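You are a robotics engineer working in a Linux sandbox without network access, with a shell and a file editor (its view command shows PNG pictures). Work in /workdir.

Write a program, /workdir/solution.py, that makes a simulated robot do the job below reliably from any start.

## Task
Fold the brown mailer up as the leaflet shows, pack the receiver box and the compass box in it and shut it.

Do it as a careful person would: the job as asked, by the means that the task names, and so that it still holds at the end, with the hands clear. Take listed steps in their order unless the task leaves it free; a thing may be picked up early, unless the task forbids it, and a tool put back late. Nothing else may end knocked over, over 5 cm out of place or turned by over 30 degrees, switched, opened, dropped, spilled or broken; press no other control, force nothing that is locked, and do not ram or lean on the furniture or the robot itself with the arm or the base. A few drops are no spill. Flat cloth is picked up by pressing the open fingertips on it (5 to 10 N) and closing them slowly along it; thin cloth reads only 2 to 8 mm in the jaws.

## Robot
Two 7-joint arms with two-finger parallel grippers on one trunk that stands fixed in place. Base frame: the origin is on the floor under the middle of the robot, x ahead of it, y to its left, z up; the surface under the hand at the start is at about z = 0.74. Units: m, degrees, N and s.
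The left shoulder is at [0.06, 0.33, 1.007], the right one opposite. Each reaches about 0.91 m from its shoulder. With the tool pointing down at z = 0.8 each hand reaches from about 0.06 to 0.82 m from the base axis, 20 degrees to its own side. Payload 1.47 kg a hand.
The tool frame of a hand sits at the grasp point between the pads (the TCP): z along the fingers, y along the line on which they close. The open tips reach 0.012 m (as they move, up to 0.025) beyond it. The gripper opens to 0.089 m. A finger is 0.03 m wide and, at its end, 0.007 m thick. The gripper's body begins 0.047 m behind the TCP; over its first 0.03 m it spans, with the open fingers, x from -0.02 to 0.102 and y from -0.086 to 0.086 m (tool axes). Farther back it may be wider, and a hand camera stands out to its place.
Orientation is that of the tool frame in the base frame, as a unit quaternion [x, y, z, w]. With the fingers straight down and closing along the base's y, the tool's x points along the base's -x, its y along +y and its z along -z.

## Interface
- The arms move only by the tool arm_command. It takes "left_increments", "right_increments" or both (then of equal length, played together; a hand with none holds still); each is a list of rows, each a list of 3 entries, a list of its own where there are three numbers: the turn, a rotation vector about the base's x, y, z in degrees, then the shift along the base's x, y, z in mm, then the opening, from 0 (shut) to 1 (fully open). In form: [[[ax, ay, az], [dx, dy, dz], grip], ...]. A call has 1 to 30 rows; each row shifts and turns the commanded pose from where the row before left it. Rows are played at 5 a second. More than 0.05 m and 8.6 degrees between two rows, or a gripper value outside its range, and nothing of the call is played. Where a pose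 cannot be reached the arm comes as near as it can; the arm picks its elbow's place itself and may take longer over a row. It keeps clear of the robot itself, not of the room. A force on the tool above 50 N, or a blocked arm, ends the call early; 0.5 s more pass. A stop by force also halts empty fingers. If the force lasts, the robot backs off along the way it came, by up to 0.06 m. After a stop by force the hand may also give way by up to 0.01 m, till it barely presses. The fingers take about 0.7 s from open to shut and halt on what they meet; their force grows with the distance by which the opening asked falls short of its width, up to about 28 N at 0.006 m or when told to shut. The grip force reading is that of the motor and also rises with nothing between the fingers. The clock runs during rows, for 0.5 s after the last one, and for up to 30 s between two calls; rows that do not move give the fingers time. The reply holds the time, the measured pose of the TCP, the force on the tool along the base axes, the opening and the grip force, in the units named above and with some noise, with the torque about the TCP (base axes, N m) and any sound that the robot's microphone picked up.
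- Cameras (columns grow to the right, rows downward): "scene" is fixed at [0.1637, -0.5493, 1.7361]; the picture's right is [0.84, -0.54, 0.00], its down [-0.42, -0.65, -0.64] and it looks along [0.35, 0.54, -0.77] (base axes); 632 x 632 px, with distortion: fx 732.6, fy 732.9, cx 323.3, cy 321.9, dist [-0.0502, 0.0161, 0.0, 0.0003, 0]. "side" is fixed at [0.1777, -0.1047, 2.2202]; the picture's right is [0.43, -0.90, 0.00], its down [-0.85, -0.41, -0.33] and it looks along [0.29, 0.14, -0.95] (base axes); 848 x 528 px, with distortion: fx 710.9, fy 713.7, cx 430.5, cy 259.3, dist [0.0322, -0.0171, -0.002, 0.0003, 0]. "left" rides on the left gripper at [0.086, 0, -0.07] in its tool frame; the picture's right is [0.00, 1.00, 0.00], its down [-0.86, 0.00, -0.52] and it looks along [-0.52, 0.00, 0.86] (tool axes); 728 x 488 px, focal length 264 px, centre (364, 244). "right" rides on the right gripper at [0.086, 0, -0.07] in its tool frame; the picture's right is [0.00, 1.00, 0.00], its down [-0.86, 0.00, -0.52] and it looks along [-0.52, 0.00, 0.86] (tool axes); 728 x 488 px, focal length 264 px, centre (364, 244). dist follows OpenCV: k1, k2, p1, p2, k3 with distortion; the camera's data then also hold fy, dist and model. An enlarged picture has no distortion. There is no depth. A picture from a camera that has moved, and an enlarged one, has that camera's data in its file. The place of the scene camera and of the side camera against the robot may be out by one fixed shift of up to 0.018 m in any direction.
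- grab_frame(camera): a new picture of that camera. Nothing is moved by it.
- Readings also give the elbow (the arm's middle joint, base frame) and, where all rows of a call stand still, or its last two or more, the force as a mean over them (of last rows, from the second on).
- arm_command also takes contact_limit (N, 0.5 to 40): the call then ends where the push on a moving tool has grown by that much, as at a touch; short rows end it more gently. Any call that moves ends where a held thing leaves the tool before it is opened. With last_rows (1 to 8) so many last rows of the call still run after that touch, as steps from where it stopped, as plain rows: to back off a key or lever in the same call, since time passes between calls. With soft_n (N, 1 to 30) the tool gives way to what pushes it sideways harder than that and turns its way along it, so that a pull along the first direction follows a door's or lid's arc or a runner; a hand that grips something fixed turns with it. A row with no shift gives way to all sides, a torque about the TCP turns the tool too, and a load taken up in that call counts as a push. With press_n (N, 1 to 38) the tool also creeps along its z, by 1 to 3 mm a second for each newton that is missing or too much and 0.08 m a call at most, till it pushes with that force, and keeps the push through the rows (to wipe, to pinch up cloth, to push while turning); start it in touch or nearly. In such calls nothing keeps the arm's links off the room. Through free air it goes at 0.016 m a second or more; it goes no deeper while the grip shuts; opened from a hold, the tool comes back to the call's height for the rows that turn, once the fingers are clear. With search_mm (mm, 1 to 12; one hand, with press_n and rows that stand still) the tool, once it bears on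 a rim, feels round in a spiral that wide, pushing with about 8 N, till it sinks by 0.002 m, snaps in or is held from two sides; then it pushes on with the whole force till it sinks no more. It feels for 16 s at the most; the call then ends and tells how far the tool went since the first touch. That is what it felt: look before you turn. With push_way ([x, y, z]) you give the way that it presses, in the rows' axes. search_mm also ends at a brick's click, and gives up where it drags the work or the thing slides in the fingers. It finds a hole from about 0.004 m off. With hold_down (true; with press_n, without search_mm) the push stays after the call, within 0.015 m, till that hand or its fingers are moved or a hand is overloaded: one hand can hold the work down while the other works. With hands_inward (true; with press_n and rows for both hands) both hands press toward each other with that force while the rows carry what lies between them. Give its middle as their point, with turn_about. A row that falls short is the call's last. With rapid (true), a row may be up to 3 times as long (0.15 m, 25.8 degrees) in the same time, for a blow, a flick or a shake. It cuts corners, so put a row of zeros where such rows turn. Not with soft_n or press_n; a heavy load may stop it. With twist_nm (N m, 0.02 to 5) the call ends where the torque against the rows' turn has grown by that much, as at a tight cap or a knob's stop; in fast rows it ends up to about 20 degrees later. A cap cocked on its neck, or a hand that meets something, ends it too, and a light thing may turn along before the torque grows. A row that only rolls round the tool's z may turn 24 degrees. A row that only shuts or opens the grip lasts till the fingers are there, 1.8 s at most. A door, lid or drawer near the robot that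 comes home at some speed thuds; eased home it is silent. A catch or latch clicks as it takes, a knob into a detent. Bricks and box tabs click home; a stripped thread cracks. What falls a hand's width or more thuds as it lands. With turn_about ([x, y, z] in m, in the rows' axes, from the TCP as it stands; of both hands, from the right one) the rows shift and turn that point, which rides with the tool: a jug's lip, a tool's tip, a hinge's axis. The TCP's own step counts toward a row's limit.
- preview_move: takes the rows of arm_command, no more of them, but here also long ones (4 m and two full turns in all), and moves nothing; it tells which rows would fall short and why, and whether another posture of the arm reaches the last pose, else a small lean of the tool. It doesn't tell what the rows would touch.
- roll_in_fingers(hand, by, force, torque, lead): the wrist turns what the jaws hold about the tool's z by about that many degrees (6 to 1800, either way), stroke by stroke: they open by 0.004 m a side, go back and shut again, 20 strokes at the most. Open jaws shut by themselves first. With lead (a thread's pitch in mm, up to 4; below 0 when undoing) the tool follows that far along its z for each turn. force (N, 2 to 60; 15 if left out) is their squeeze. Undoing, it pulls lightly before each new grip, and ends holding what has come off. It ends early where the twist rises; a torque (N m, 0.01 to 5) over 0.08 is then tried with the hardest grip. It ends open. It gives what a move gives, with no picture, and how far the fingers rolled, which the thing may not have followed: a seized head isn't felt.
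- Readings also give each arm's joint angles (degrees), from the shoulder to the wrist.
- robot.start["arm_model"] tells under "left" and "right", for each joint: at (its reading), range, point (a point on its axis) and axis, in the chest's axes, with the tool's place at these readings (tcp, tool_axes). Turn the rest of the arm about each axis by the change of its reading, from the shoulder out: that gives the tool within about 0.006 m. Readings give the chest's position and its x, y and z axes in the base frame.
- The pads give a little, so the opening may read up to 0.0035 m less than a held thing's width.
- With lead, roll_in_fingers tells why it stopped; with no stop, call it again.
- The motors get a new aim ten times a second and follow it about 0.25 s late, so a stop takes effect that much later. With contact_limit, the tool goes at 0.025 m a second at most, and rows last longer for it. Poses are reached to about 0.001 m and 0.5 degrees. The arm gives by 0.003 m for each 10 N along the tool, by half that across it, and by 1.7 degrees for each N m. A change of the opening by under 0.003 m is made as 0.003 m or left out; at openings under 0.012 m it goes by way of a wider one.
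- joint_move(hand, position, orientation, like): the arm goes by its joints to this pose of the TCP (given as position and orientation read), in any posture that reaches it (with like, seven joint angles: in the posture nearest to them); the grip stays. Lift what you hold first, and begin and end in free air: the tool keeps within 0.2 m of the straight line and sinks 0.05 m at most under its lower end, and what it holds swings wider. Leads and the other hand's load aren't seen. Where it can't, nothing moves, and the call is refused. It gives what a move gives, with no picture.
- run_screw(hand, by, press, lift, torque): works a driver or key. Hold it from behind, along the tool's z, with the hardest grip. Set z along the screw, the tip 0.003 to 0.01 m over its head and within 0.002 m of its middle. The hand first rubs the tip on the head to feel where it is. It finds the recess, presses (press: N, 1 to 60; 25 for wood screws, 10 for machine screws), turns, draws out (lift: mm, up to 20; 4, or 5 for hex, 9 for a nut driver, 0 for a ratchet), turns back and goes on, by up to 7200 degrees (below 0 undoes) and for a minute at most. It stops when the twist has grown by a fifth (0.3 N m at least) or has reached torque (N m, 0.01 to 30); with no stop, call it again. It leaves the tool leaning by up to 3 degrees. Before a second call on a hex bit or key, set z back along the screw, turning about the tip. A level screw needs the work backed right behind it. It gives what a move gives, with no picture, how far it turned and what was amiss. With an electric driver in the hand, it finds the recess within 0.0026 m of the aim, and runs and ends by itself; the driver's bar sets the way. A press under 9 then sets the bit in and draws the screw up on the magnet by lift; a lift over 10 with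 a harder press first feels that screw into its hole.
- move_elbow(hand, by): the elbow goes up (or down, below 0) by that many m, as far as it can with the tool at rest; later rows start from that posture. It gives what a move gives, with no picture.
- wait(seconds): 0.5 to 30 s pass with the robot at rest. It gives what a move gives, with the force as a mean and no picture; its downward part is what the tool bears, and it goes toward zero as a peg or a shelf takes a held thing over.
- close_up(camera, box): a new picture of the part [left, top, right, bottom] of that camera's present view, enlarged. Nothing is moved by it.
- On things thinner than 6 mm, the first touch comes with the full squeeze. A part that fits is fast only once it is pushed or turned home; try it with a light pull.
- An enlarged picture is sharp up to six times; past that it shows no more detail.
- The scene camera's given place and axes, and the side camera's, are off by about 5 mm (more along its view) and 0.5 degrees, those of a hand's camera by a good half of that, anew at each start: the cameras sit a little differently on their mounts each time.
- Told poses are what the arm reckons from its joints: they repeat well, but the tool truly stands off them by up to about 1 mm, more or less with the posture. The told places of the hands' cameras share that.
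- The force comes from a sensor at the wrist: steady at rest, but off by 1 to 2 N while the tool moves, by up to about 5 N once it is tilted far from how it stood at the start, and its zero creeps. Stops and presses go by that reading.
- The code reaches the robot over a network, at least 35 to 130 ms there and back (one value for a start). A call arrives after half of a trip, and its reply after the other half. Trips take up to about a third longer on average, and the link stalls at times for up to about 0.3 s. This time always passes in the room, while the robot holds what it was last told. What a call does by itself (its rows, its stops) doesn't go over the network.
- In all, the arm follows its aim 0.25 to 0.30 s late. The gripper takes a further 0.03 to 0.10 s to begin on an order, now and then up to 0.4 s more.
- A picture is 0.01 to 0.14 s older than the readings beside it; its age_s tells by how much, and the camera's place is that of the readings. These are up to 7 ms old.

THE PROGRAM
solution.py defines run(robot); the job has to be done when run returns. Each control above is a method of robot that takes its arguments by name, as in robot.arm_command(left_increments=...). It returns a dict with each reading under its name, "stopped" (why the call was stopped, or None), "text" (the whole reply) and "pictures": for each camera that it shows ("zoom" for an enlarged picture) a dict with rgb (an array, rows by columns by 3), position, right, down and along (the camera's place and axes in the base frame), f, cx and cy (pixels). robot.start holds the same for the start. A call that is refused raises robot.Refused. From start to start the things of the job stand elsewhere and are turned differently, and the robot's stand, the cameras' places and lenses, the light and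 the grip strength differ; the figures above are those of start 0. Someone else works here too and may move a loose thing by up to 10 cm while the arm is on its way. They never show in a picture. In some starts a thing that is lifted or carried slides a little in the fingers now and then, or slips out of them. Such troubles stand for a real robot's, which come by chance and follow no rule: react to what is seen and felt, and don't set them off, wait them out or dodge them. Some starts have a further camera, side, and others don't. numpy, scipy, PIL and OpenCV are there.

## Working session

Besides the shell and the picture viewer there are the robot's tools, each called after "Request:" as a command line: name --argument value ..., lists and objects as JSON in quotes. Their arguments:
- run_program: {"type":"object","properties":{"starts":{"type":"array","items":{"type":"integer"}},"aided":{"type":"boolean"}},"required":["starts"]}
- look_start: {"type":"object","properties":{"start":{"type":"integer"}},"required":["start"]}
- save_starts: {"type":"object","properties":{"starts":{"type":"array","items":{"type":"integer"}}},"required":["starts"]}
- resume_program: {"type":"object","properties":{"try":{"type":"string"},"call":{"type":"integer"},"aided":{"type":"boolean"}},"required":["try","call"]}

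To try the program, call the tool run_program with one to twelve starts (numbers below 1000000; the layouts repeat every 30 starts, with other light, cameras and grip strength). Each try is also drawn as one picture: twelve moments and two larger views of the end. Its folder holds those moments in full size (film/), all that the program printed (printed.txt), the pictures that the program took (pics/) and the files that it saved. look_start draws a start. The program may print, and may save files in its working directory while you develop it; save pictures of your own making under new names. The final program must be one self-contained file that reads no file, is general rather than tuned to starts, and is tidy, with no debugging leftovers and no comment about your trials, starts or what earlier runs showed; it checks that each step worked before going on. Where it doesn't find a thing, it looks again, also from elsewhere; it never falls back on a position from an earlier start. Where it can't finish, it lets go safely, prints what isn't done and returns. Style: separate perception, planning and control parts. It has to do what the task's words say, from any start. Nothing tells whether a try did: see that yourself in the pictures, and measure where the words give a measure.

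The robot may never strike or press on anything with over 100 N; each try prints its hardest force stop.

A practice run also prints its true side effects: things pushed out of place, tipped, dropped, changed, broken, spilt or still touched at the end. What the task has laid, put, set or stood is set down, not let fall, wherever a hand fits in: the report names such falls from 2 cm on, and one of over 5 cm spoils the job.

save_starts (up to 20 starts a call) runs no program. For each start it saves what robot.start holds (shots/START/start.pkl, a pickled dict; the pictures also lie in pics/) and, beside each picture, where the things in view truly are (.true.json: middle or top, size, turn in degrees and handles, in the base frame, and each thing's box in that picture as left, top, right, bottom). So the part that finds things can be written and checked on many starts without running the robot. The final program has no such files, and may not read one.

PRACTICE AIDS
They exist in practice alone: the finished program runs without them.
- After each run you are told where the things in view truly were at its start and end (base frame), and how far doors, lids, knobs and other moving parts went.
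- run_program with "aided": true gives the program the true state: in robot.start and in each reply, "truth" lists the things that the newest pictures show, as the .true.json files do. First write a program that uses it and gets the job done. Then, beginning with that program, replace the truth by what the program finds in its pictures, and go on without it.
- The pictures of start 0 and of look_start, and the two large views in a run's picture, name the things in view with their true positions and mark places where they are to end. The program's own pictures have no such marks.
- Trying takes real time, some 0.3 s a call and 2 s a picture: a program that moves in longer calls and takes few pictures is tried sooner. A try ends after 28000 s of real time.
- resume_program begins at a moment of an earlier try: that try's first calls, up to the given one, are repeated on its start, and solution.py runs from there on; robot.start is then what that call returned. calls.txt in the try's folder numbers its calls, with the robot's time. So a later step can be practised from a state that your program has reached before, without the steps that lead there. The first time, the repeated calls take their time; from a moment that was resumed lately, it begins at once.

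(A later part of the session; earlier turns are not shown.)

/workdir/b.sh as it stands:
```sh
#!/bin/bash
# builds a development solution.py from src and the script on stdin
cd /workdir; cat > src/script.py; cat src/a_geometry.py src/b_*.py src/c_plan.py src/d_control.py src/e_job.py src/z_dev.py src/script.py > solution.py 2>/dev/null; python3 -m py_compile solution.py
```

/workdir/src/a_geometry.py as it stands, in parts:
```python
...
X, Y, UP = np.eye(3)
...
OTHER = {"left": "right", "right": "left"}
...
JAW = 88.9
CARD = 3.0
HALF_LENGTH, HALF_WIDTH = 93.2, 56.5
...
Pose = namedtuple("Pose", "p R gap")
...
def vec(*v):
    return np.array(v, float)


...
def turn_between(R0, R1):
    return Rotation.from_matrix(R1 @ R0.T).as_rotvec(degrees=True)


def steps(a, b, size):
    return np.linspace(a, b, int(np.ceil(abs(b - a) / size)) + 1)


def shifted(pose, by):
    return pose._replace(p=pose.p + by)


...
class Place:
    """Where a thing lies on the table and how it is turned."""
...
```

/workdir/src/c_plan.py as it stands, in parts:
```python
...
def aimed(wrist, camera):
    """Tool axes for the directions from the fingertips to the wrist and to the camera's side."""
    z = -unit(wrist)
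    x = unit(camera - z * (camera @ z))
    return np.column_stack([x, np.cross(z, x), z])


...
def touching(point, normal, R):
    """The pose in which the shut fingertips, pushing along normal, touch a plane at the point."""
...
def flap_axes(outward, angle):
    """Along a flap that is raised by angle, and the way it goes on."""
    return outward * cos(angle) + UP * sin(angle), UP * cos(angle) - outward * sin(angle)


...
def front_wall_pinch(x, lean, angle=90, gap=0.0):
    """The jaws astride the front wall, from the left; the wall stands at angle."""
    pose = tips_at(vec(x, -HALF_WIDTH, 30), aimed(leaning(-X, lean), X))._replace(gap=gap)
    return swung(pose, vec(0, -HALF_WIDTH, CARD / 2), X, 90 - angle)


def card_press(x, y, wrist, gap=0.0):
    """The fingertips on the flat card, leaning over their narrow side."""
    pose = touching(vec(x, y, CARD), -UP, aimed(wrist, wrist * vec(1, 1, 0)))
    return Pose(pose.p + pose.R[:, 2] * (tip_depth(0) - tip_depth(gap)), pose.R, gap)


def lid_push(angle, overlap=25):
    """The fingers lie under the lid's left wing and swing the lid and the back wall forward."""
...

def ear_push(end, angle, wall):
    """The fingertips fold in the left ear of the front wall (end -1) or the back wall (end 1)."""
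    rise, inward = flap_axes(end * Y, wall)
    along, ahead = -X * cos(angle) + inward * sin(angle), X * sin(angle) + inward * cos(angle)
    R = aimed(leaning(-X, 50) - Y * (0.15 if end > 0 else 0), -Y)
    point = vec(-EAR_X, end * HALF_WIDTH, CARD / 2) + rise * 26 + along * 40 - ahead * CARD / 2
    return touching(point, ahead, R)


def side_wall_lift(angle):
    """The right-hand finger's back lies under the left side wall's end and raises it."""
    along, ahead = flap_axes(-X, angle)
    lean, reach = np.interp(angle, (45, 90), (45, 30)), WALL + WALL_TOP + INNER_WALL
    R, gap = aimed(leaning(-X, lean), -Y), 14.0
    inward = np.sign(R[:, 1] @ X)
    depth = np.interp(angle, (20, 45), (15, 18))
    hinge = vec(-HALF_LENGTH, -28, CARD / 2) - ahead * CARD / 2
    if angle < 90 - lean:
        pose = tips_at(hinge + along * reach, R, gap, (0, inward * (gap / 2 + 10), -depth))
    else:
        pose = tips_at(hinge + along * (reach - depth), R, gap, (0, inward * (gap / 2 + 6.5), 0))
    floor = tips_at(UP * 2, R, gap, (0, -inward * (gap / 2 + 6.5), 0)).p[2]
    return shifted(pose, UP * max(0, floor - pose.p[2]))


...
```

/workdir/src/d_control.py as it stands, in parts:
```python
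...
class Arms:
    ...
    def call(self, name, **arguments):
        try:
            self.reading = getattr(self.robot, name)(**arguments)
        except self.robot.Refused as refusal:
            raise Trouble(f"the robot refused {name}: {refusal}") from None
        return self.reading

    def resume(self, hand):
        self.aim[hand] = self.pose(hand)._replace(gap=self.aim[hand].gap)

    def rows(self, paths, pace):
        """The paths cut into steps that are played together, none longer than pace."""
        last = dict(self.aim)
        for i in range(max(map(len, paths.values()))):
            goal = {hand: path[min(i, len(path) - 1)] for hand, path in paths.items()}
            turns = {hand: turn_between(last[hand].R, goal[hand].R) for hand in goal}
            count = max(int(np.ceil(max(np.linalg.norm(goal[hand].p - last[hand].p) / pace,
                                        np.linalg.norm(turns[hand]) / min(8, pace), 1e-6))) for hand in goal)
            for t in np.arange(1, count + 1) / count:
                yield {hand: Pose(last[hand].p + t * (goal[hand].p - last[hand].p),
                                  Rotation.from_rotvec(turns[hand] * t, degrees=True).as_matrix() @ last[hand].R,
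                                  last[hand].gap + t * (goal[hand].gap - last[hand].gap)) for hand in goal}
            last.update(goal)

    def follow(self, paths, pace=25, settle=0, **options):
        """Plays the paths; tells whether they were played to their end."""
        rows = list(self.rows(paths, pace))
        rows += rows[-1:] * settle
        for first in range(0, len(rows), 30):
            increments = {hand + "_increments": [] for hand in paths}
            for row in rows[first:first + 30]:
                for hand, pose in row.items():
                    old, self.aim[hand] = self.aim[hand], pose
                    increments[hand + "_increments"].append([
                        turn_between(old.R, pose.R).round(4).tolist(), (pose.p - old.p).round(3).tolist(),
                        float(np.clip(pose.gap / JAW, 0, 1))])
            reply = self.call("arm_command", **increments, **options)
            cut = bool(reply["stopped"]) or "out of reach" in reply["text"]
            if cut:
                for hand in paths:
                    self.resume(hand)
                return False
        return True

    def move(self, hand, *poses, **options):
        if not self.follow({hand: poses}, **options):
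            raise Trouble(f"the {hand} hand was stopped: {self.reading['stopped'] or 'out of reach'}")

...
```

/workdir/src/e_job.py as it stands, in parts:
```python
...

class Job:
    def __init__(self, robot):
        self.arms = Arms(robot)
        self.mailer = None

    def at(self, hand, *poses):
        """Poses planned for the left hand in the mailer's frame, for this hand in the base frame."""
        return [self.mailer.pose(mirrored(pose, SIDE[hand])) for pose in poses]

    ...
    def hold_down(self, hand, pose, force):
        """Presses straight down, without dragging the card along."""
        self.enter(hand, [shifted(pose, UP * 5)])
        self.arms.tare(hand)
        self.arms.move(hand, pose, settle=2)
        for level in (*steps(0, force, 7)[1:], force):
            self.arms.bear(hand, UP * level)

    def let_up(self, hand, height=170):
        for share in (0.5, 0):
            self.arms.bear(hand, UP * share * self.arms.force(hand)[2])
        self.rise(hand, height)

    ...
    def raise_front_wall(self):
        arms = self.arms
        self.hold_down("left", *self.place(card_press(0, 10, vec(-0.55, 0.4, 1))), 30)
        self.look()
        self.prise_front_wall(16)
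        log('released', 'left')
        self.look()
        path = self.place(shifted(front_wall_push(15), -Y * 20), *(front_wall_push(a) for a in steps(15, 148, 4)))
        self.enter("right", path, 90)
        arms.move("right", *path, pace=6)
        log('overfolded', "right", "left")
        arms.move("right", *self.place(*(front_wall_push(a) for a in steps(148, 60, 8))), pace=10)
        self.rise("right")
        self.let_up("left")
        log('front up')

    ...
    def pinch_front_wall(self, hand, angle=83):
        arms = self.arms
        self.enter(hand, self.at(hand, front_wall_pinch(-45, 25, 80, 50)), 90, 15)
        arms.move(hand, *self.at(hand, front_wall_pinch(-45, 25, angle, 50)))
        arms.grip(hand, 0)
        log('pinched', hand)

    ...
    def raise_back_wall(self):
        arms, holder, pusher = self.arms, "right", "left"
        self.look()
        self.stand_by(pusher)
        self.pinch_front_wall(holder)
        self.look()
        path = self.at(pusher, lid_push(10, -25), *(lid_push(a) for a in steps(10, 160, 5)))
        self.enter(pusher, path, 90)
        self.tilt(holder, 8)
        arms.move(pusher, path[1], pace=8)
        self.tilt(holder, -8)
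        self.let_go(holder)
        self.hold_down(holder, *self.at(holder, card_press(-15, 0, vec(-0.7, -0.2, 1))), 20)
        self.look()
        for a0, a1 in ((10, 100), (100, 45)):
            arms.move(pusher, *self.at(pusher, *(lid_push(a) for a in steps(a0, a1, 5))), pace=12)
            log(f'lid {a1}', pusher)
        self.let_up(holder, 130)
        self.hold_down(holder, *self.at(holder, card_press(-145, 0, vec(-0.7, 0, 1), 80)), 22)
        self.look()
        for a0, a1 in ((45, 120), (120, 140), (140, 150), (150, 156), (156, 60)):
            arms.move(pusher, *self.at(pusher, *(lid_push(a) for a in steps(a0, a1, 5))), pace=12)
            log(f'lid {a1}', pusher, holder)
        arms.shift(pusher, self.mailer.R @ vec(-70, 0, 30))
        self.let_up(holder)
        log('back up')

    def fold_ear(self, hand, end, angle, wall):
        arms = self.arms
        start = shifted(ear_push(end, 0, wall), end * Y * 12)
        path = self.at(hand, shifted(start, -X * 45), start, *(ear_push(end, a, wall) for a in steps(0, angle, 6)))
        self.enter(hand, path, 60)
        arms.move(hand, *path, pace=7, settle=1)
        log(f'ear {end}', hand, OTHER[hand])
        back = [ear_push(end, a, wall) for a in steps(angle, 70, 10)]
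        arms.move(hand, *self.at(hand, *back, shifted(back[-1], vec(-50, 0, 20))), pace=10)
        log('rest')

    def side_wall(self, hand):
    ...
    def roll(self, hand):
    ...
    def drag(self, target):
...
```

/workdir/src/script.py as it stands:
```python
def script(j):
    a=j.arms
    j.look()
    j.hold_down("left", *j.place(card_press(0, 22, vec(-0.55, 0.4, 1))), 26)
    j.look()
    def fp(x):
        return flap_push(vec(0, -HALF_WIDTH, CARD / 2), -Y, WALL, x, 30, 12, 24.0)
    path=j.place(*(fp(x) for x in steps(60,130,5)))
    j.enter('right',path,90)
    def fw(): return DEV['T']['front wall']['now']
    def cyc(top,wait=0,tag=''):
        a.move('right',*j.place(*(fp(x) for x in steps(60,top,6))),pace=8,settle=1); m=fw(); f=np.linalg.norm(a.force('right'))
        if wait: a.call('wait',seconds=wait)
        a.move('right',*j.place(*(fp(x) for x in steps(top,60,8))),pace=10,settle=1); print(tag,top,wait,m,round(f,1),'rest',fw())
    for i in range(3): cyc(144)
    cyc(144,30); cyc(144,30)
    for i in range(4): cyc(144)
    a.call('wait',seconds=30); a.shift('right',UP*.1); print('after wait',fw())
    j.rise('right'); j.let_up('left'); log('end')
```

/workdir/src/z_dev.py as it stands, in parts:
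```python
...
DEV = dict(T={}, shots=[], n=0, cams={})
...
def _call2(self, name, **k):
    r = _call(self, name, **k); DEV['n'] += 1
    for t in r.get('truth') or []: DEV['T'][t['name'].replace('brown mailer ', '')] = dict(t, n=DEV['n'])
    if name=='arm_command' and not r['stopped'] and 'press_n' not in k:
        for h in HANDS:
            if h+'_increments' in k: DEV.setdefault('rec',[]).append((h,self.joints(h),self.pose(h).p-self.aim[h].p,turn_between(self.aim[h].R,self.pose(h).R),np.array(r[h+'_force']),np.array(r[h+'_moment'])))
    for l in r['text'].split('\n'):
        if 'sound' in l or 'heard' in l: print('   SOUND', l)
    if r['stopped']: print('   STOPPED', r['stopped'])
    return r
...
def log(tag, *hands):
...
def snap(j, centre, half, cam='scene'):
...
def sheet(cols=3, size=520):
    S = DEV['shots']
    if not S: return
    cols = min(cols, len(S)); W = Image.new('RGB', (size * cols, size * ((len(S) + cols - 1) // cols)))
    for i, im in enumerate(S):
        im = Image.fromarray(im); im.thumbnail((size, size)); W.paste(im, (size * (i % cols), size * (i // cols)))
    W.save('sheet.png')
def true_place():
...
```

```bash
cd /workdir; python3 - <<'EOF'
s=open('src/d_control.py').read()
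a=s.index('    def follow'); b=s.index('    def move(')
s=s[:a]+'''    def follow(self, hand, poses, pace=25, settle=0, **options):
        """Plays the path; tells whether it was played to its end."""
        rows = list(self.rows(self.aim[hand], poses, pace))
        rows += rows[-1:] * settle
        while rows:
            batch, rows, increments = rows[:30], rows[30:], []
            for pose in batch:
                old, self.aim[hand] = self.aim[hand], pose
                increments.append([turn_between(old.R, pose.R).round(4).tolist(), (pose.p - old.p).round(3).tolist(),
                                   float(np.clip(pose.gap / JAW, 0, 1))])
            reply = self.call("arm_command", **{hand + "_increments": increments}, **options)
            if reply["stopped"] or "out of reach" in reply["text"]:
                self.resume(hand)
                if "held thing left" not in (reply["stopped"] or ""):
                    return False
                reached = int(np.argmin([np.linalg.norm(pose.p - self.aim[hand].p) for pose in batch]))
                rows = list(self.rows(self.aim[hand], batch[reached:] + rows, pace))
        return True

'''+s[b:]
a=s.index('    def rows'); b=s.index('    def follow')
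s=s[:a]+'''    @staticmethod
    def rows(last, poses, pace):
        """The path cut into steps that are no longer than pace."""
        for goal in poses:
            twist = turn_between(last.R, goal.R)
            count = int(np.ceil(max(np.linalg.norm(goal.p - last.p) / pace, np.linalg.norm(twist) / min(8, pace), 1e-6)))
            for t in np.arange(1, count + 1) / count:
                yield Pose(last.p + t * (goal.p - last.p), Rotation.from_rotvec(twist * t, degrees=True).as_matrix() @ last.R,
                           last.gap + t * (goal.gap - last.gap))
            last = goal

'''+s[b:]
s=s.replace("self.follow({hand: poses}, **options)","self.follow(hand, poses, **options)")
s+='''
    def wait(self, seconds):
        self.call("wait", seconds=seconds)
'''
open('src/d_control.py','w').write(s)

s=open('src/c_plan.py').read()
s=s.replace('''def ear_push(end''','''def lid_press(angle):
    """The fingertips press on the lid near its hinge and overfold the back wall."""
    along, ahead = flap_axes(Y, angle)
    return touching(vec(-66, HALF_WIDTH, CARD / 2) + along * 88 - ahead * CARD / 2, ahead, aimed(vec(-0.75, 0.3, 0.6), UP))


def ear_push(end''')
s=s.replace("rise * 26 + along * 40","rise * 22 + along * 40")
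s=s.replace("np.interp(angle, (45, 90), (45, 30))","np.interp(angle, (45, 90), (40, 30))")
open('src/c_plan.py','w').write(s)

s=open('src/e_job.py').read()
s=s.replace('''        log('overfolded', "right", "left")
''','''        arms.wait(SETTING)
        log('overfolded', "right", "left")
''').replace("steps(15, 148, 4)","steps(15, 145, 4)").replace("steps(148, 60, 8)","steps(145, 60, 8)")
a=s.index("        for a0, a1 in ((10, 100)"); b=s.index('    def fold_ear')
s=s[:a]+'''        arms.move(pusher, *self.at(pusher, *(lid_push(a) for a in steps(10, 100, 5))), pace=12)
        arms.wait(8)
        log('lid 100', pusher)
        arms.move(pusher, *self.at(pusher, *(lid_push(a) for a in steps(100, 50, 5))), pace=15)
        self.let_up(holder, 130)
        self.hold_down(holder, *self.at(holder, card_press(-172, 0, vec(-0.45, 0, 1), 76)), 22)
        self.look()
        arms.move(pusher, *self.at(pusher, *(lid_push(a) for a in steps(50, 95, 5)), lid_press(105)), pace=10)
        log('lid 105', pusher, holder)
        for a0, a1 in ((105, 135), (135, 142), (142, 148)):
            arms.move(pusher, *self.at(pusher, *(lid_press(a) for a in steps(a0, a1, 5))), pace=8, settle=1)
            log(f'lid {a1}', pusher, holder)
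        arms.wait(SETTING)
        log('set', pusher)
        arms.move(pusher, *self.at(pusher, *(lid_press(a) for a in steps(148, 80, 8)), shifted(lid_press(80), vec(-110, 15, 20))), pace=12)
        self.let_up(holder)
        log('back up')

'''+s[b:]
s=s.replace('''        log(f'ear {end}', hand, OTHER[hand])
''','''        arms.wait(15)
        log(f'ear {end}', hand, OTHER[hand])
''')
s=s.replace("class Job:","SETTING = 20\n\n\nclass Job:")
open('src/e_job.py','w').write(s)
s=open('src/z_dev.py').read()
s=s.replace("    for t in r.get('truth') or []: DEV['T'][t['name'].replace('brown mailer ', '')] = dict","""    for t in r.get('truth') or []:
        o = DEV['T'].get(t['name'])
        if o and t['name'].endswith('box') and np.linalg.norm(np.subtract(o['centre'], t['centre'])) > .004 and not DEV.get('carry'): print(f"   MOVED [{DEV['n']} {name}]", t['name'], o['centre'], t['centre'], t['yaw'], self.pose('left').p, self.pose('right').p)
    for t in r.get('truth') or []: DEV['T'][t['name'].replace('brown mailer ', '')] = dict""")
s=s.replace("W = Image.new('RGB', (size * cols, size * ((len(S) + cols - 1) // cols)))","hh = max(int(size * min(1, im.shape[0] / im.shape[1])) for im in S); W = Image.new('RGB', (size * cols, hh * ((len(S) + cols - 1) // cols)))").replace("size * (i // cols)))\n    W.save","hh * (i // cols)))\n    W.save")
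open('src/z_dev.py','w').write(s)
EOF
./b.sh <<'EOF'
def script(j):
    j.look()
    j.raise_front_wall()
    j.drag(Place(510,20,-90))
    j.raise_back_wall()
    j.look()
    j.pinch_front_wall('right')
    j.look()
    j.fold_ear('left',1,152,82)
    j.fold_ear('left',-1,152,83)
    j.arms.move('right',*j.at('right',front_wall_pinch(-45,25,89,0)))
    j.side_wall('left')
    j.roll('left')
    snap(j,(-60,0,40),150,'left')
EOF
```

```text
(no output)
```

Request:
run_program --starts '[5]' --aided true

```text
start 5: the program ran to its end; ended at 352 s after 137 calls; force stops 0; side effects: dx mailer front is still touched; picture: runs/035_start5/film.png
truly, at the start (base frame, m): brown mailer middle [0.442, 0.07, 0.741], turned -89.0 degrees; receiver box middle [0.543, 0.367, 0.748], turned -84.0 degrees; brown mailer inside top [0.446, 0.07, 0.743], turned -89.0 degrees; compass box middle [0.54, -0.197, 0.748], turned -132.0 degrees; brown mailer right inner wall middle [0.444, -0.118, 0.741], turned to 0.0 degrees (shut 90.0, open 0.0); brown mailer right wall top middle [0.444, -0.086, 0.741], turned to 0.0 degrees (shut 90.0, open 0.0); brown mailer right outer wall middle [0.443, -0.053, 0.741], turned to -0.0 degrees (shut 90.0, open 0.0); brown mailer right front ear middle [0.359, -0.046, 0.741], turned to -0.0 degrees (shut 90.0, open 0.0); brown mailer right back ear middle [0.528, -0.044, 0.741], turned to 0.0 degrees (shut 90.0, open 0.0); brown mailer left inner wall middle [0.44, 0.258, 0.741], turned to 0.0 degrees (shut 90.0, open 0.0); brown mailer left wall top middle [0.44, 0.226, 0.741], turned to 0.0 degrees (shut 90.0, open 0.0); brown mailer left front ear middle [0.356, 0.184, 0.741], turned to -0.0 degrees (shut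 90.0, open 0.0); brown mailer left outer wall middle [0.441, 0.193, 0.741], turned to -0.0 degrees (shut 90.0, open 0.0); brown mailer right lid wing middle [0.614, -0.032, 0.741], turned to 0.0 degrees (shut 90.0, open 0.0); brown mailer left back ear middle [0.525, 0.186, 0.741], turned to 0.0 degrees (shut 90.0, open 0.0); brown mailer front wall middle [0.356, 0.069, 0.741], turned to 0.0 degrees (shut 90.0, open 0.0)
truly, at the end (base frame, m): brown mailer middle [0.509, 0.021, 0.742], turned -89.0 degrees; receiver box middle [0.476, 0.271, 0.748], turned -59.0 degrees; brown mailer inside top [0.513, 0.021, 0.744], turned -89.0 degrees; compass box middle [0.559, -0.226, 0.748], turned -158.0 degrees; brown mailer front wall middle [0.452, 0.02, 0.771], turned to 88.8 degrees (shut 90.0, open 0.0); brown mailer right front ear middle [0.453, -0.095, 0.77], turned to -0.8 degrees (shut 90.0, open 0.0); brown mailer right outer wall middle [0.511, -0.102, 0.742], turned to 0.8 degrees (shut 90.0, open 0.0); brown mailer left inner wall middle [0.507, 0.125, 0.809], turned to 66.3 degrees (shut 90.0, open 0.0); brown mailer left lid wing middle [0.578, 0.125, 0.856], turned to 9.7 degrees (shut 90.0, open 0.0); brown mailer right wall top middle [0.511, -0.135, 0.742], turned to 1.2 degrees (shut 90.0, open 0.0); brown mailer left wall top middle [0.506, 0.151, 0.792], turned to 34.6 degrees (shut 90.0, open 0.0); brown mailer back wall middle [0.57, 0.022, 0.771], turned to 80.5 degrees (shut 90.0, open 0.0); brown mailer right back ear middle [0.572, -0.093, 0.769], turned to -0.7 degrees (shut 90.0, open 0.0); brown mailer left front ear middle [0.475, 0.11, 0.771], turned to 89.4 degrees (shut 90.0, open 0.0); brown mailer lid middle [0.584, 0.022, 0.854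], turned to 0.7 degrees (shut 90.0, open 0.0); brown mailer left outer wall middle [0.507, 0.132, 0.766], turned to 51.7 degrees (shut 90.0, open 0.0)
truly, parts that move: brown mailer right inner wall turns from 90 (shut) to 0 (open) degrees: 0 at the start, 0 to 1.6 on the way, 1.3 at the end; brown mailer right wall top turns from 90 (shut) to 0 (open) degrees: 0 at the start, -0.8 to 2 on the way, 1.2 at the end; brown mailer right outer wall turns from 90 (shut) to 0 (open) degrees: -0 at the start, -0 to 2.3 on the way, 0.8 at the end; brown mailer right front ear turns from 90 (shut) to 0 (open) degrees: -0 at the start, -14.7 to -0 on the way, -0.8 at the end; brown mailer right back ear turns from 90 (shut) to 0 (open) degrees: 0 at the start, -13.9 to 0 on the way, -0.7 at the end; brown mailer left inner wall turns from 90 (shut) to 0 (open) degrees: 0 at the start, 0 to 121.7 on the way, 66.3 at the end; brown mailer left wall top turns from 90 (shut) to 0 (open) degrees: 0 at the start, 0 to 67 on the way, 34.6 at the end; brown mailer left front ear turns from 90 (shut) to 0 (open) degrees: -0 at the start, -14.7 to 149.7 on the way, 89.4 at the end
receiver box [0.475, 0.326, 0.748] [0.477, 0.32, 0.748] -59.0 [476.6 298.8 772.9] [452.3 -35.9 791.3]
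   MOVED [121 arm_command] receiver box [0.477, 0.319, 0.748] [0.478, 0.274, 0.748] -59.0 [477.4 253.2 772.9] [452.5 -42.2 808.2]
[121 t324] under |l e[-1.   1.5  3.3] F[-2.   0.2  5.2] g15.1 |r e[ 0.8  0.8 -0. ] F[ 0.2 -0.4 -0. ] g2.9 | BW=77 FW=84 LBE=89? LFE=89 LLW=10? RIW=2 ROW=2 RWT=2 | off [ 1. -0. 20.] 0 tilt 8
[122 t326] down |l e[-0.9  1.5  3.3] F[-1.8  0.2  5.2] g15.1 |r e[ 0.8  0.8 -0.1] F[ 0.7 -0.2  0.6] g2.9 | BW=77 FW=89 LBE=89 LFE=89 LIW=5 LLW=10? LOW=11 LWT=6 | off [0. 1. 2.] 0 tilt 0
[123 t328] lift 30 |l e[-0.5 -0.7  0.3] F[-1.6  0.2 -0.7] g13.5 |r e[ 0.8  0.8 -0.1] F[ 1.1 -0.3  0.3] g2.9 | BW=77 FW=89 LBE=89 LFE=89 LIW=9 LLW=10? LOW=22 LWT=10 | off [0. 1. 2.] 0 tilt 0
[124 t331] lift 60 |l e[ 0.1 -0.9  0.6] F[-1.3  0.2 -0.8] g13.5 |r e[0.7 0.8 0.1] F[ 0.6 -0.5  0.2] g2.9 | BW=77 FW=88 LBE=89 LFE=89 LIW=7 LLW=10 LOW=56 LWT=8 | off [0. 1. 2.] 0 tilt 0
[125 t333] lift 88 |l e[ 0.  -1.3  1.1] F[-1.2 -0.4 -0.2] g14.0 |r e[0.6 0.8 0.1] F[ 0.4 -0.2 -0. ] g2.9 | BW=77 FW=88 LBE=89 LFE=89 LIW=6 LLW=10 LOW=84 LWT=7 | off [0. 1. 2.] 0 tilt 0
[127 t336] roll 45 |l e[ 0.7 -0.4  2.1] F[-1.2 -0.4  2.6] g36.9 |r e[ 0.8  0.7 -0.4] F[ 1.3 -0.3 -1.5] g2.9 | BW=77 FW=89 LBE=92 LFE=90 LIW=13 LLW=10 LOW=90 LWT=30 | off [1. 1. 2.] 0 tilt 0
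[128 t339] roll 90 |l e[-0.1 -1.3  2.2] F[-1.4  0.   2.5] g52.5 |r e[ 0.7  0.6 -0.6] F[ 1.3 -0.6 -1.9] g2.9 | BW=78 FW=89 LBE=98 LFE=90 LIW=22 LLW=10 LOW=90 LWT=67 | off [1. 1. 2.] 0 tilt 0
[130 t342] roll 120 |l e[ 0.4 -0.8  2.6] F[-0.4 -0.7  3.3] g40.0 |r e[ 0.7  0.8 -0.6] F[ 0.3 -0.4 -1.9] g2.9 | BW=78 FW=89 LBE=96 LFE=90 LIW=56 LLW=10 LOW=90 LWT=64 | off [1. 1. 2.] 0 tilt 0
[131 t344] roll 150 |l e[ 0.4 -0.2  3.3] F[ 0.4 -0.4  3.9] g28.3 |r e[ 0.5  0.7 -0.5] F[-0.2 -0.4 -1.9] g2.9 | BW=78 FW=89 LBE=93 LFE=90 LIW=90 LLW=10 LOW=90 LWT=57 | off [0. 1. 2.] 0 tilt 0
[133 t347] roll 180 |l e[ 2.1 -0.1  5.5] F[ 2.4 -1.8  8.1] g15.1 |r e[ 0.1  0.7 -0.5] F[-2.   0.  -1.8] g3.1 | BW=79 FW=89 LBE=90 LFE=90 LIW=114 LLW=10 LOW=90 LWT=55 | off [0. 1. 2.] 0 tilt 0
[134 t348] squeezed |l e[0.4 0.1 4.2] F[-0.4 -0.2  6.5] g9.1 |r e[ 0.6  0.8 -0.4] F[-0.6  0.  -1.3] g2.9 | BW=80 FW=89 LBE=90 LFE=90 LIW=122 LLW=10 LOW=90 LWT=57 | off [1. 1. 2.] 0 tilt 0
[135 t350] opened |l e[ 0.6 -0.2  4.5] F[ 1.1 -0.1  0.7] g40.3 |r e[ 0.5  0.7 -0.4] F[-0.9 -0.1 -0.5] g2.9 | BW=81 FW=89 LBE=89 LFE=90 LIW=104 LLW=10 LOW=89 LWT=50 | off [0. 1. 2.] 0 tilt 0
```

```bash
cd /workdir; head -22 runs/035*/printed.txt | cut -c1-220
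```

```text
[28 t50] prised sq 11.3 |r e[  0.4 -10.    1.8] F[  5.4 -17.8  11.1] g0.0 |l e[ 2.7 13.3 17.5] F[ 1.9  9.  28.1] g0.0 | FW=43 | off [0. 1. 1.] 0 tilt 0
[31 t56] released |l e[ 2.   9.6 15.3] F[-1.6  1.2 29. ] g0.0 | FW=18 | off [0. 1. 1.] 0 tilt 0
[37 t90] overfolded |r e[-0.9 -3.   1.4] F[ 1.5 -7.6  4.2] g23.9 |l e[ 1.7 10.  15.4] F[-1.1  2.  28.7] g0.0 | FW=142 LFE=-15 RFE=-15 | off [0. 0. 1.] 0 tilt 0
[42 t101] front up | FW=84 | off [-1.1 -3.   1. ] 0 tilt 0
[47 t111] pinched |r e[-0.3  0.3 -0.1] F[-0.2  0.2  0. ] g2.9 | FW=83 | off [-1.  0.  2.] 0 tilt 0
   MOVED [48 arm_command] compass box [0.54, -0.197, 0.748] [0.558, -0.224, 0.748] -157.0 [419.9 380.2 970.2] [446.8  -9.9 793.7]
[50 t117] dragged |r e[-0.1 -0.1 -0.1] F[-0.  -0.1 -0.2] g40.0 | FW=83 | off [-1. -1.  2.] 1 tilt 0
[56 t126] pinched |r e[ 0.2 -0.  -0.4] F[-0.2 -0.3  0.2] g2.9 | FW=83 | off [0. 0. 2.] 0 tilt 0
[74 t169] lid 100 |l e[-1.  -0.3  0.2] F[-2.1  1.8 -0.2] g0.0 | BW=91 FW=84 LLW=18 lid=7 | off [0. 1. 1.] 0 tilt 0
[89 t197] lid 105 |l e[-0.1 -0.3  0.4] F[-1.1  1.3  1.2] g0.0 |r e[-0.9  4.6 11.4] F[-0.3 -2.6 20.9] g79.6 | BW=105 FW=84? LLW=10 lid=4 | off [0. 0. 2.] 0 tilt 0
[90 t200] lid 135 |l e[-0.3 -0.3  0.1] F[-1.5  1.4  0.7] g0.0 |r e[-1.   4.6 11.3] F[-0.3 -2.7 21.1] g79.6 | BW=134 FW=84? LLW=10 lid=4 | off [0. 0. 2.] 0 tilt 0
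[91 t201] lid 142 |l e[-0.3  0.8  1.5] F[-0.2  3.4  1.7] g0.0 |r e[-1.1  4.5 11.3] F[-0.2 -2.7 21.1] g79.6 | BW=138 FW=84? LBE=-3 LLW=10 lid=8 RBE=-3 | off [-0. -1.  2.] 0 tilt 0
[92 t203] lid 148 |l e[-0.2  2.   2.9] F[-0.3  3.9  4.8] g0.0 |r e[-1.1  4.5 11.3] F[-0.4 -2.9 21.1] g79.6 | BW=141 FW=84? LBE=-8 LLW=10 lid=11 RBE=-8 | off [-0. -1.  2.] 0 tilt 0
[93 t223] set |l e[-0.3  0.9  1.8] F[-0.8  2.6  3.5] g0.0 | BW=143 FW=84? LBE=-14 LLW=10 lid=10 RBE=-14 | off [-0. -1.  1.] 0 tilt 0
   STOPPED stopped in row 3 (right hand): the held thing left the tool; the commanded pose is now the measured one
[98 t234] back up | BW=84? FW=84 LLW=10 lid=10? | off [-0. -2.  1.] 0 tilt 0
[103 t245] pinched |r e[ 0.4  0.8 -0.3] F[-0.  -0.4 -0.1] g2.9 | BW=83 FW=83 LLW=10 | off [0. 1. 2.] 0 tilt 0
[108 t276] ear 1 |l e[-0.4  0.4  0.1] F[-1.8 -0.1 -0.3] g0.0 |r e[ 0.9  1.1 -0. ] F[ 0.7  0.2 -0.2] g3.1 | BW=78 FW=83 LBE=150 LLW=10 | off [ 1. -0.  2.] 0 tilt 0
[109 t281] rest | BW=78 FW=83 LBE=90 LLW=10 | off [0. 0. 2.] 0 tilt 0
   MOVED [110 joint_move] receiver box [0.543, 0.367, 0.748] [0.475, 0.326, 0.748] -59.0 [415.3 210.2 834.1] [446.3 -36.  791.4]
[114 t311] ear -1 |l e[-0.6  0.3 -0.3] F[-1.3  0.9 -0.1] g0.0 |r e[ 1.   0.6 -0.2] F[ 0.3 -1.1 -0.2] g2.9 | BW=78 FW=83 LBE=90 LFE=150 LLW=10 | off [-0. -1.  2.] 0 tilt 0
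[115 t316] rest | BW=78 FW=83 LBE=89 LFE=89 LLW=10 | off [0. 0. 2.] 0 tilt 0
```

```bash
cd /workdir; ls; cat b.sh; wc -l src/*; cat src/a_geometry.py src/c_plan.py
```

```text
__pycache__
b.sh
dev
pics
runs
shots
solution.py
src
start0
util_truth.py
#!/bin/bash
# builds a development solution.py from src and the script on stdin
cd /workdir; cat > src/script.py; cat src/a_geometry.py src/b_*.py src/c_plan.py src/d_control.py src/e_job.py src/z_dev.py src/script.py > solution.py 2>/dev/null; python3 -m py_compile solution.py
  108 src/a_geometry.py
  214 src/c_plan.py
   97 src/d_control.py
  192 src/e_job.py
   14 src/script.py
   64 src/z_dev.py
  689 total
"""Folds the brown mailer, packs the receiver box and the compass box, and shuts it.

Lengths are in mm, angles in degrees and forces in N. The mailer's own frame lies on the
table under the middle of its base: x along the long side, y toward the lid, z up.
"""
from collections import namedtuple

import cv2
import numpy as np
from scipy.optimize import least_squares
from scipy.spatial.transform import Rotation

# ======================================================================================
# Geometry
# ======================================================================================

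X, Y, UP = np.eye(3)
HANDS = ("left", "right")
SIDE = {"left": -1, "right": 1}
OTHER = {"left": "right", "right": "left"}
TABLE = 740.0
JAW = 88.9

CARD = 3.0
HALF_LENGTH, HALF_WIDTH = 93.2, 56.5
WALL = 59.0
EAR_X, WING_X = 90.0, 82.0
WALL_TOP, INNER_WALL = 6.8, 55.0
LID, TUCK = 109.5, 52.0

Pose = namedtuple("Pose", "p R gap")


class Trouble(Exception):
    """A step has not worked."""


def sin(a):
    return np.sin(np.radians(a))


def cos(a):
    return np.cos(np.radians(a))


def vec(*v):
    return np.array(v, float)


def unit(v):
    return np.asarray(v, float) / np.linalg.norm(v)


def wrap(a, period=360):
    return (a + period / 2) % period - period / 2


def turn(axis, angle):
    return Rotation.from_rotvec(unit(axis) * angle, degrees=True).as_matrix()


def turn_between(R0, R1):
    return Rotation.from_matrix(R1 @ R0.T).as_rotvec(degrees=True)


def steps(a, b, size):
    return np.linspace(a, b, int(np.ceil(abs(b - a) / size)) + 1)


def shifted(pose, by):
    return pose._replace(p=pose.p + by)


def swung(pose, point, axis, angle):
    """The pose turned about the line through point along axis."""
    R = turn(axis, angle)
    return Pose(point + R @ (pose.p - point), R @ pose.R, pose.gap)


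def mirrored(pose, side):
    """A pose planned for the mailer's left side, for the given side."""
    if side < 0:
        return pose
    flip = np.diag([-1.0, 1, 1])
    return Pose(flip @ pose.p, flip @ pose.R @ np.diag([1.0, -1, 1]), pose.gap)


class Place:
    """Where a thing lies on the table and how it is turned."""

    def __init__(self, x, y, yaw):
        self.x, self.y, self.yaw = float(x), float(y), float(yaw)
        self.origin, self.R = vec(x, y, TABLE), turn(UP, yaw)

    def point(self, p):
        return self.origin + np.asarray(p, float) @ self.R.T

    def local(self, p):
        return (np.asarray(p, float) - self.origin) @ self.R

    def pose(self, pose):
        return Pose(self.point(pose.p), self.R @ pose.R, pose.gap)

    def local_pose(self, pose):
        return Pose(self.local(pose.p), self.R.T @ pose.R, pose.gap)

    def moved(self, x, y, yaw=0.0):
        return Place(*self.point((x, y, 0))[:2], self.yaw + yaw)


# ======================================================================================
# Planning: the arms' postures, and the fingers' paths in the mailer's frame
# ======================================================================================

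HAND_SHAPE = [((0, 0, 8), (0, 0, -25), 16), ((0, -36, -45), (0, 36, -45), 17), ((0, -25, -72), (0, 25, -72), 28),
              ((0, 0, -105), (0, 0, -260), 48), ((40, 0, -120), (92, 0, -85), 18), ((-35, 0, -100), (-35, 0, -115), 22)]


def clearance(one, other):
    """The least distance between two sets of spheres."""
    apart = np.linalg.norm(one[:, None, :3] - other[None, :, :3], axis=2)
    return (apart - one[:, None, 3] - other[None, :, 3]).min()


class Kinematics:
    """One arm's joints."""

    def __init__(self, start, hand):
        model, chest = start["arm_model"][hand], np.array(start["chest position"]) * 1000
        frame = np.array(start["chest axes"]).T
        self.side, self.zero, self.range = SIDE[hand], np.array(model["at"]), np.array(model["range"])
        self.points = np.array(model["point"]) @ frame.T * 1000 + chest
        self.axes = np.array([frame @ unit(a) for a in model["axis"]])
        self.tcp = frame @ np.array(model["tcp"]) * 1000 + chest
        self.tool = Rotation.from_matrix(frame @ np.array(model["tool_axes"]).T).as_matrix()

    def forward(self, q):
        """The tool's place and axes, and a point on each joint's axis with that axis."""
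        turns = Rotation.from_rotvec(self.axes * np.radians(q - self.zero)[:, None]).as_matrix()
        R, t, points, axes = np.eye(3), np.zeros(3), np.empty((7, 3)), np.empty((7, 3))
        for i in range(7):
            points[i], axes[i] = R @ self.points[i] + t, R @ self.axes[i]
            R = R @ turns[i]
            t = points[i] - R @ self.points[i]
        return R @ self.tcp + t, R @ self.tool, points, axes

    def inverse(self, pose, q, relax=0):
        """Joint angles near q for the pose, or None. The first relax steps untwist the arm."""
        q = np.array(q, float)
        for step in range(relax + 15):
            p, R, points, axes = self.forward(q)
            error = np.r_[(pose.p - p) / 300, np.radians(turn_between(R, pose.R))]
            if step >= relax and np.linalg.norm(error) < 1e-3:
                return q
            J = np.vstack([np.cross(axes, p - points).T / 300, axes.T])
            inverse = J.T @ np.linalg.inv(J @ J.T + 1e-4 * np.eye(6))
            dq = inverse @ error
            if step < relax:
                dq -= (np.eye(7) - inverse @ J) @ np.radians(q * vec(0, 0, 0.3, 0, 0.09, 0, 0.03))
            dq *= min(1, 0.4 / np.abs(dq).max())
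            q = np.clip(q + np.degrees(dq), self.range[:, 0] + 2, self.range[:, 1] - 2)
        return None

    def body(self, q):
        """Spheres (x, y, z, radius) that cover the arm and its shut hand."""
        p, R, points, axes = self.forward(q)
        elbow, wrist, across = points[3], points[5], axes[5] * self.side
        bend = wrist - axes[4] * np.sign(axes[4] @ (wrist - elbow)) * 180
        links = [(points[1], elbow, 62), (elbow, bend, 50), (bend, wrist - across * 70, 42),
                 (wrist - across * 70, wrist + across * 10, 48), (wrist, p - R[:, 2] * 260, 50)]
        links += [(p + R @ a, p + R @ b, r) for a, b, r in HAND_SHAPE]
        return np.array([[*c, r] for a, b, r in links for c in np.linspace(a, b, 6)])

    def strain(self, q):
        margin = np.minimum(q - self.range[:, 0], self.range[:, 1] - q)
        return abs(q[2]) + 0.3 * abs(q[4]) + 0.2 * abs(q[6]) + 4 * np.maximum(0, 25 - margin).sum()

    def posture(self, poses):
        """(strain, joint angles) of the easiest posture from which all the poses can be followed."""
        away = poses[0].p - self.points[0]
        bearing = np.degrees(np.arctan2(away[1], away[0])) * self.side
        best = np.inf, None
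        for wrist in (0, -80, 80):
            for roll in (0, -120, 120):
                first = q = self.inverse(poses[0], (bearing, 20, 0, 80, wrist, 60, roll), relax=25)
                worst = 0
                for pose in poses:
                    q = None if q is None else self.inverse(pose, q)
                    worst = np.inf if q is None else max(worst, self.strain(q))
                if worst < best[0]:
                    best = worst, first
        return best


def tip_depth(gap):
    """How far the fingertips reach beyond the TCP at this opening."""
    return np.sqrt(55 ** 2 - (gap / 2 - 9) ** 2) - 30.2


def aimed(wrist, camera):
    """Tool axes for the directions from the fingertips to the wrist and to the camera's side."""
    z = -unit(wrist)
    x = unit(camera - z * (camera @ z))
    return np.column_stack([x, np.cross(z, x), z])


def leaning(toward, angle):
    return UP * cos(angle) + unit(toward) * sin(angle)


def tips_at(point, R, gap=0.0, offset=(0, 0, 0)):
    """The pose that puts the middle of the fingertips, plus an offset in tool axes, at the point."""
    return Pose(point - R @ (vec(0, 0, tip_depth(gap)) + offset), R, gap)


def touching(point, normal, R):
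    """The pose in which the shut fingertips, pushing along normal, touch a plane at the point."""
    corners = np.array([(x, y, -4) for x in (-12, 12) for y in (-6.5, 6.5)])
    n = R.T @ normal
    reach = corners @ n
    weights = np.exp((reach - reach.max()) / 2)
    corner = weights @ corners / weights.sum()
    return tips_at(point, R, 0.0, corner + n * (reach.max() - corner @ n + 4 * np.hypot(n[0], n[2])))


def flap_axes(outward, angle):
    """Along a flap that is raised by angle, and the way it goes on."""
    return outward * cos(angle) + UP * sin(angle), UP * cos(angle) - outward * sin(angle)


def edge_lift(angle, radius, camera):
    """The fingers' flat side, leaning over the front wall's edge, carries that edge up by friction."""
    R = aimed(leaning(Y, 6), camera)
    along, ahead = flap_axes(-Y, angle)
    edge = vec(0, -HALF_WIDTH, CARD / 2) + along * radius - ahead * CARD / 2
    return tips_at(edge, R, 0.0, (0, 6.5 * np.sign(R[:, 1] @ Y), 0))


def flap_push(hinge, outward, length, angle, lean, depth, gap=0.0):
    """The fingers' narrow side pushes a flap up: first on its edge, then on its face."""
    R = aimed(leaning(outward, lean), outward)
    along, ahead = flap_axes(outward, angle)
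    if angle < 90 - lean:
        pose = tips_at(hinge + along * length - ahead * CARD / 2, R, gap, (-16, 0, -4 - depth))
    else:
        pose = tips_at(hinge + along * (length - depth) - ahead * (4 + CARD / 2), R, gap, (-12, 0, -4))
    floor = touching(UP, -UP, R).p[2]
    return shifted(pose, UP * max(0, floor - pose.p[2]))


def front_wall_push(angle):
    return flap_push(vec(0, -HALF_WIDTH, CARD / 2), -Y, WALL, angle,
                     np.interp(angle, (20, 60), (22, 30)), np.interp(angle, (20, 40, 90, 120), (6, 20, 20, 12)), 24.0)


def front_wall_pinch(x, lean, angle=90, gap=0.0):
    """The jaws astride the front wall, from the left; the wall stands at angle."""
    pose = tips_at(vec(x, -HALF_WIDTH, 30), aimed(leaning(-X, lean), X))._replace(gap=gap)
    return swung(pose, vec(0, -HALF_WIDTH, CARD / 2), X, 90 - angle)


def card_press(x, y, wrist, gap=0.0):
    """The fingertips on the flat card, leaning over their narrow side."""
    pose = touching(vec(x, y, CARD), -UP, aimed(wrist, wrist * vec(1, 1, 0)))
    return Pose(pose.p + pose.R[:, 2] * (tip_depth(0) - tip_depth(gap)), pose.R, gap)


def lid_push(angle, overlap=25):
    """The fingers lie under the lid's left wing and swing the lid and the back wall forward."""
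    along, ahead = flap_axes(Y, angle)
    wrist = leaning(-X, 60)
    crossing = vec(-128, HALF_WIDTH, CARD / 2) + along * 126.5 - ahead * 20
    pose = tips_at(crossing - wrist * 25 / sin(60), aimed(wrist, UP))
    floor = touching(UP * 2, -UP, pose.R).p[2]
    return shifted(pose, UP * max(0, floor - pose.p[2]) + X * (overlap - 25))


def lid_press(angle):
    """The fingertips press on the lid near its hinge and overfold the back wall."""
    along, ahead = flap_axes(Y, angle)
    return touching(vec(-66, HALF_WIDTH, CARD / 2) + along * 88 - ahead * CARD / 2, ahead, aimed(vec(-0.75, 0.3, 0.6), UP))


def ear_push(end, angle, wall):
    """The fingertips fold in the left ear of the front wall (end -1) or the back wall (end 1)."""
    rise, inward = flap_axes(end * Y, wall)
    along, ahead = -X * cos(angle) + inward * sin(angle), X * sin(angle) + inward * cos(angle)
    R = aimed(leaning(-X, 50) - Y * (0.15 if end > 0 else 0), -Y)
    point = vec(-EAR_X, end * HALF_WIDTH, CARD / 2) + rise * 22 + along * 40 - ahead * CARD / 2
    return touching(point, ahead, R)


def side_wall_lift(angle):
    """The right-hand finger's back lies under the left side wall's end and raises it."""
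    along, ahead = flap_axes(-X, angle)
    lean, reach = np.interp(angle, (45, 90), (40, 30)), WALL + WALL_TOP + INNER_WALL
    R, gap = aimed(leaning(-X, lean), -Y), 14.0
    inward = np.sign(R[:, 1] @ X)
    depth = np.interp(angle, (20, 45), (15, 18))
    hinge = vec(-HALF_LENGTH, -28, CARD / 2) - ahead * CARD / 2
    if angle < 90 - lean:
        pose = tips_at(hinge + along * reach, R, gap, (0, inward * (gap / 2 + 10), -depth))
    else:
        pose = tips_at(hinge + along * (reach - depth), R, gap, (0, inward * (gap / 2 + 6.5), 0))
    floor = tips_at(UP * 2, R, gap, (0, -inward * (gap / 2 + 6.5), 0)).p[2]
    return shifted(pose, UP * max(0, floor - pose.p[2]))


def side_wall_roll(angle):
    """One finger rolls the left inner wall over by angle while the other backs the outer wall."""
    fold = vec(-HALF_LENGTH, -28, CARD / 2 + WALL)
    top = min(angle, 90)
    hinge = fold + (UP * cos(top) + X * sin(top)) * WALL_TOP
    along, ahead = UP * cos(angle) + X * sin(angle), X * cos(angle) - UP * sin(angle)
    contact = hinge + along * np.interp(angle, (0, 90, 180), (37, 35, 38)) - ahead * CARD / 2
    lean = np.interp(angle, (0, 90, 150), (30, 20, 0))
    R = aimed(leaning(-X, lean), -Y)
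    inward = np.sign(R[:, 1] @ X)
    edge = np.interp(angle, (60, 80), (6.5, 0))
    back = -HALF_LENGTH - np.interp(angle, (80, 110), (10, CARD / 2))
    gap = max(14.0 if angle < 90 else 0.0, (contact[0] - back) / cos(lean) - edge)
    return tips_at(contact, R, gap, (0, inward * (gap / 2 + edge), 0))
```

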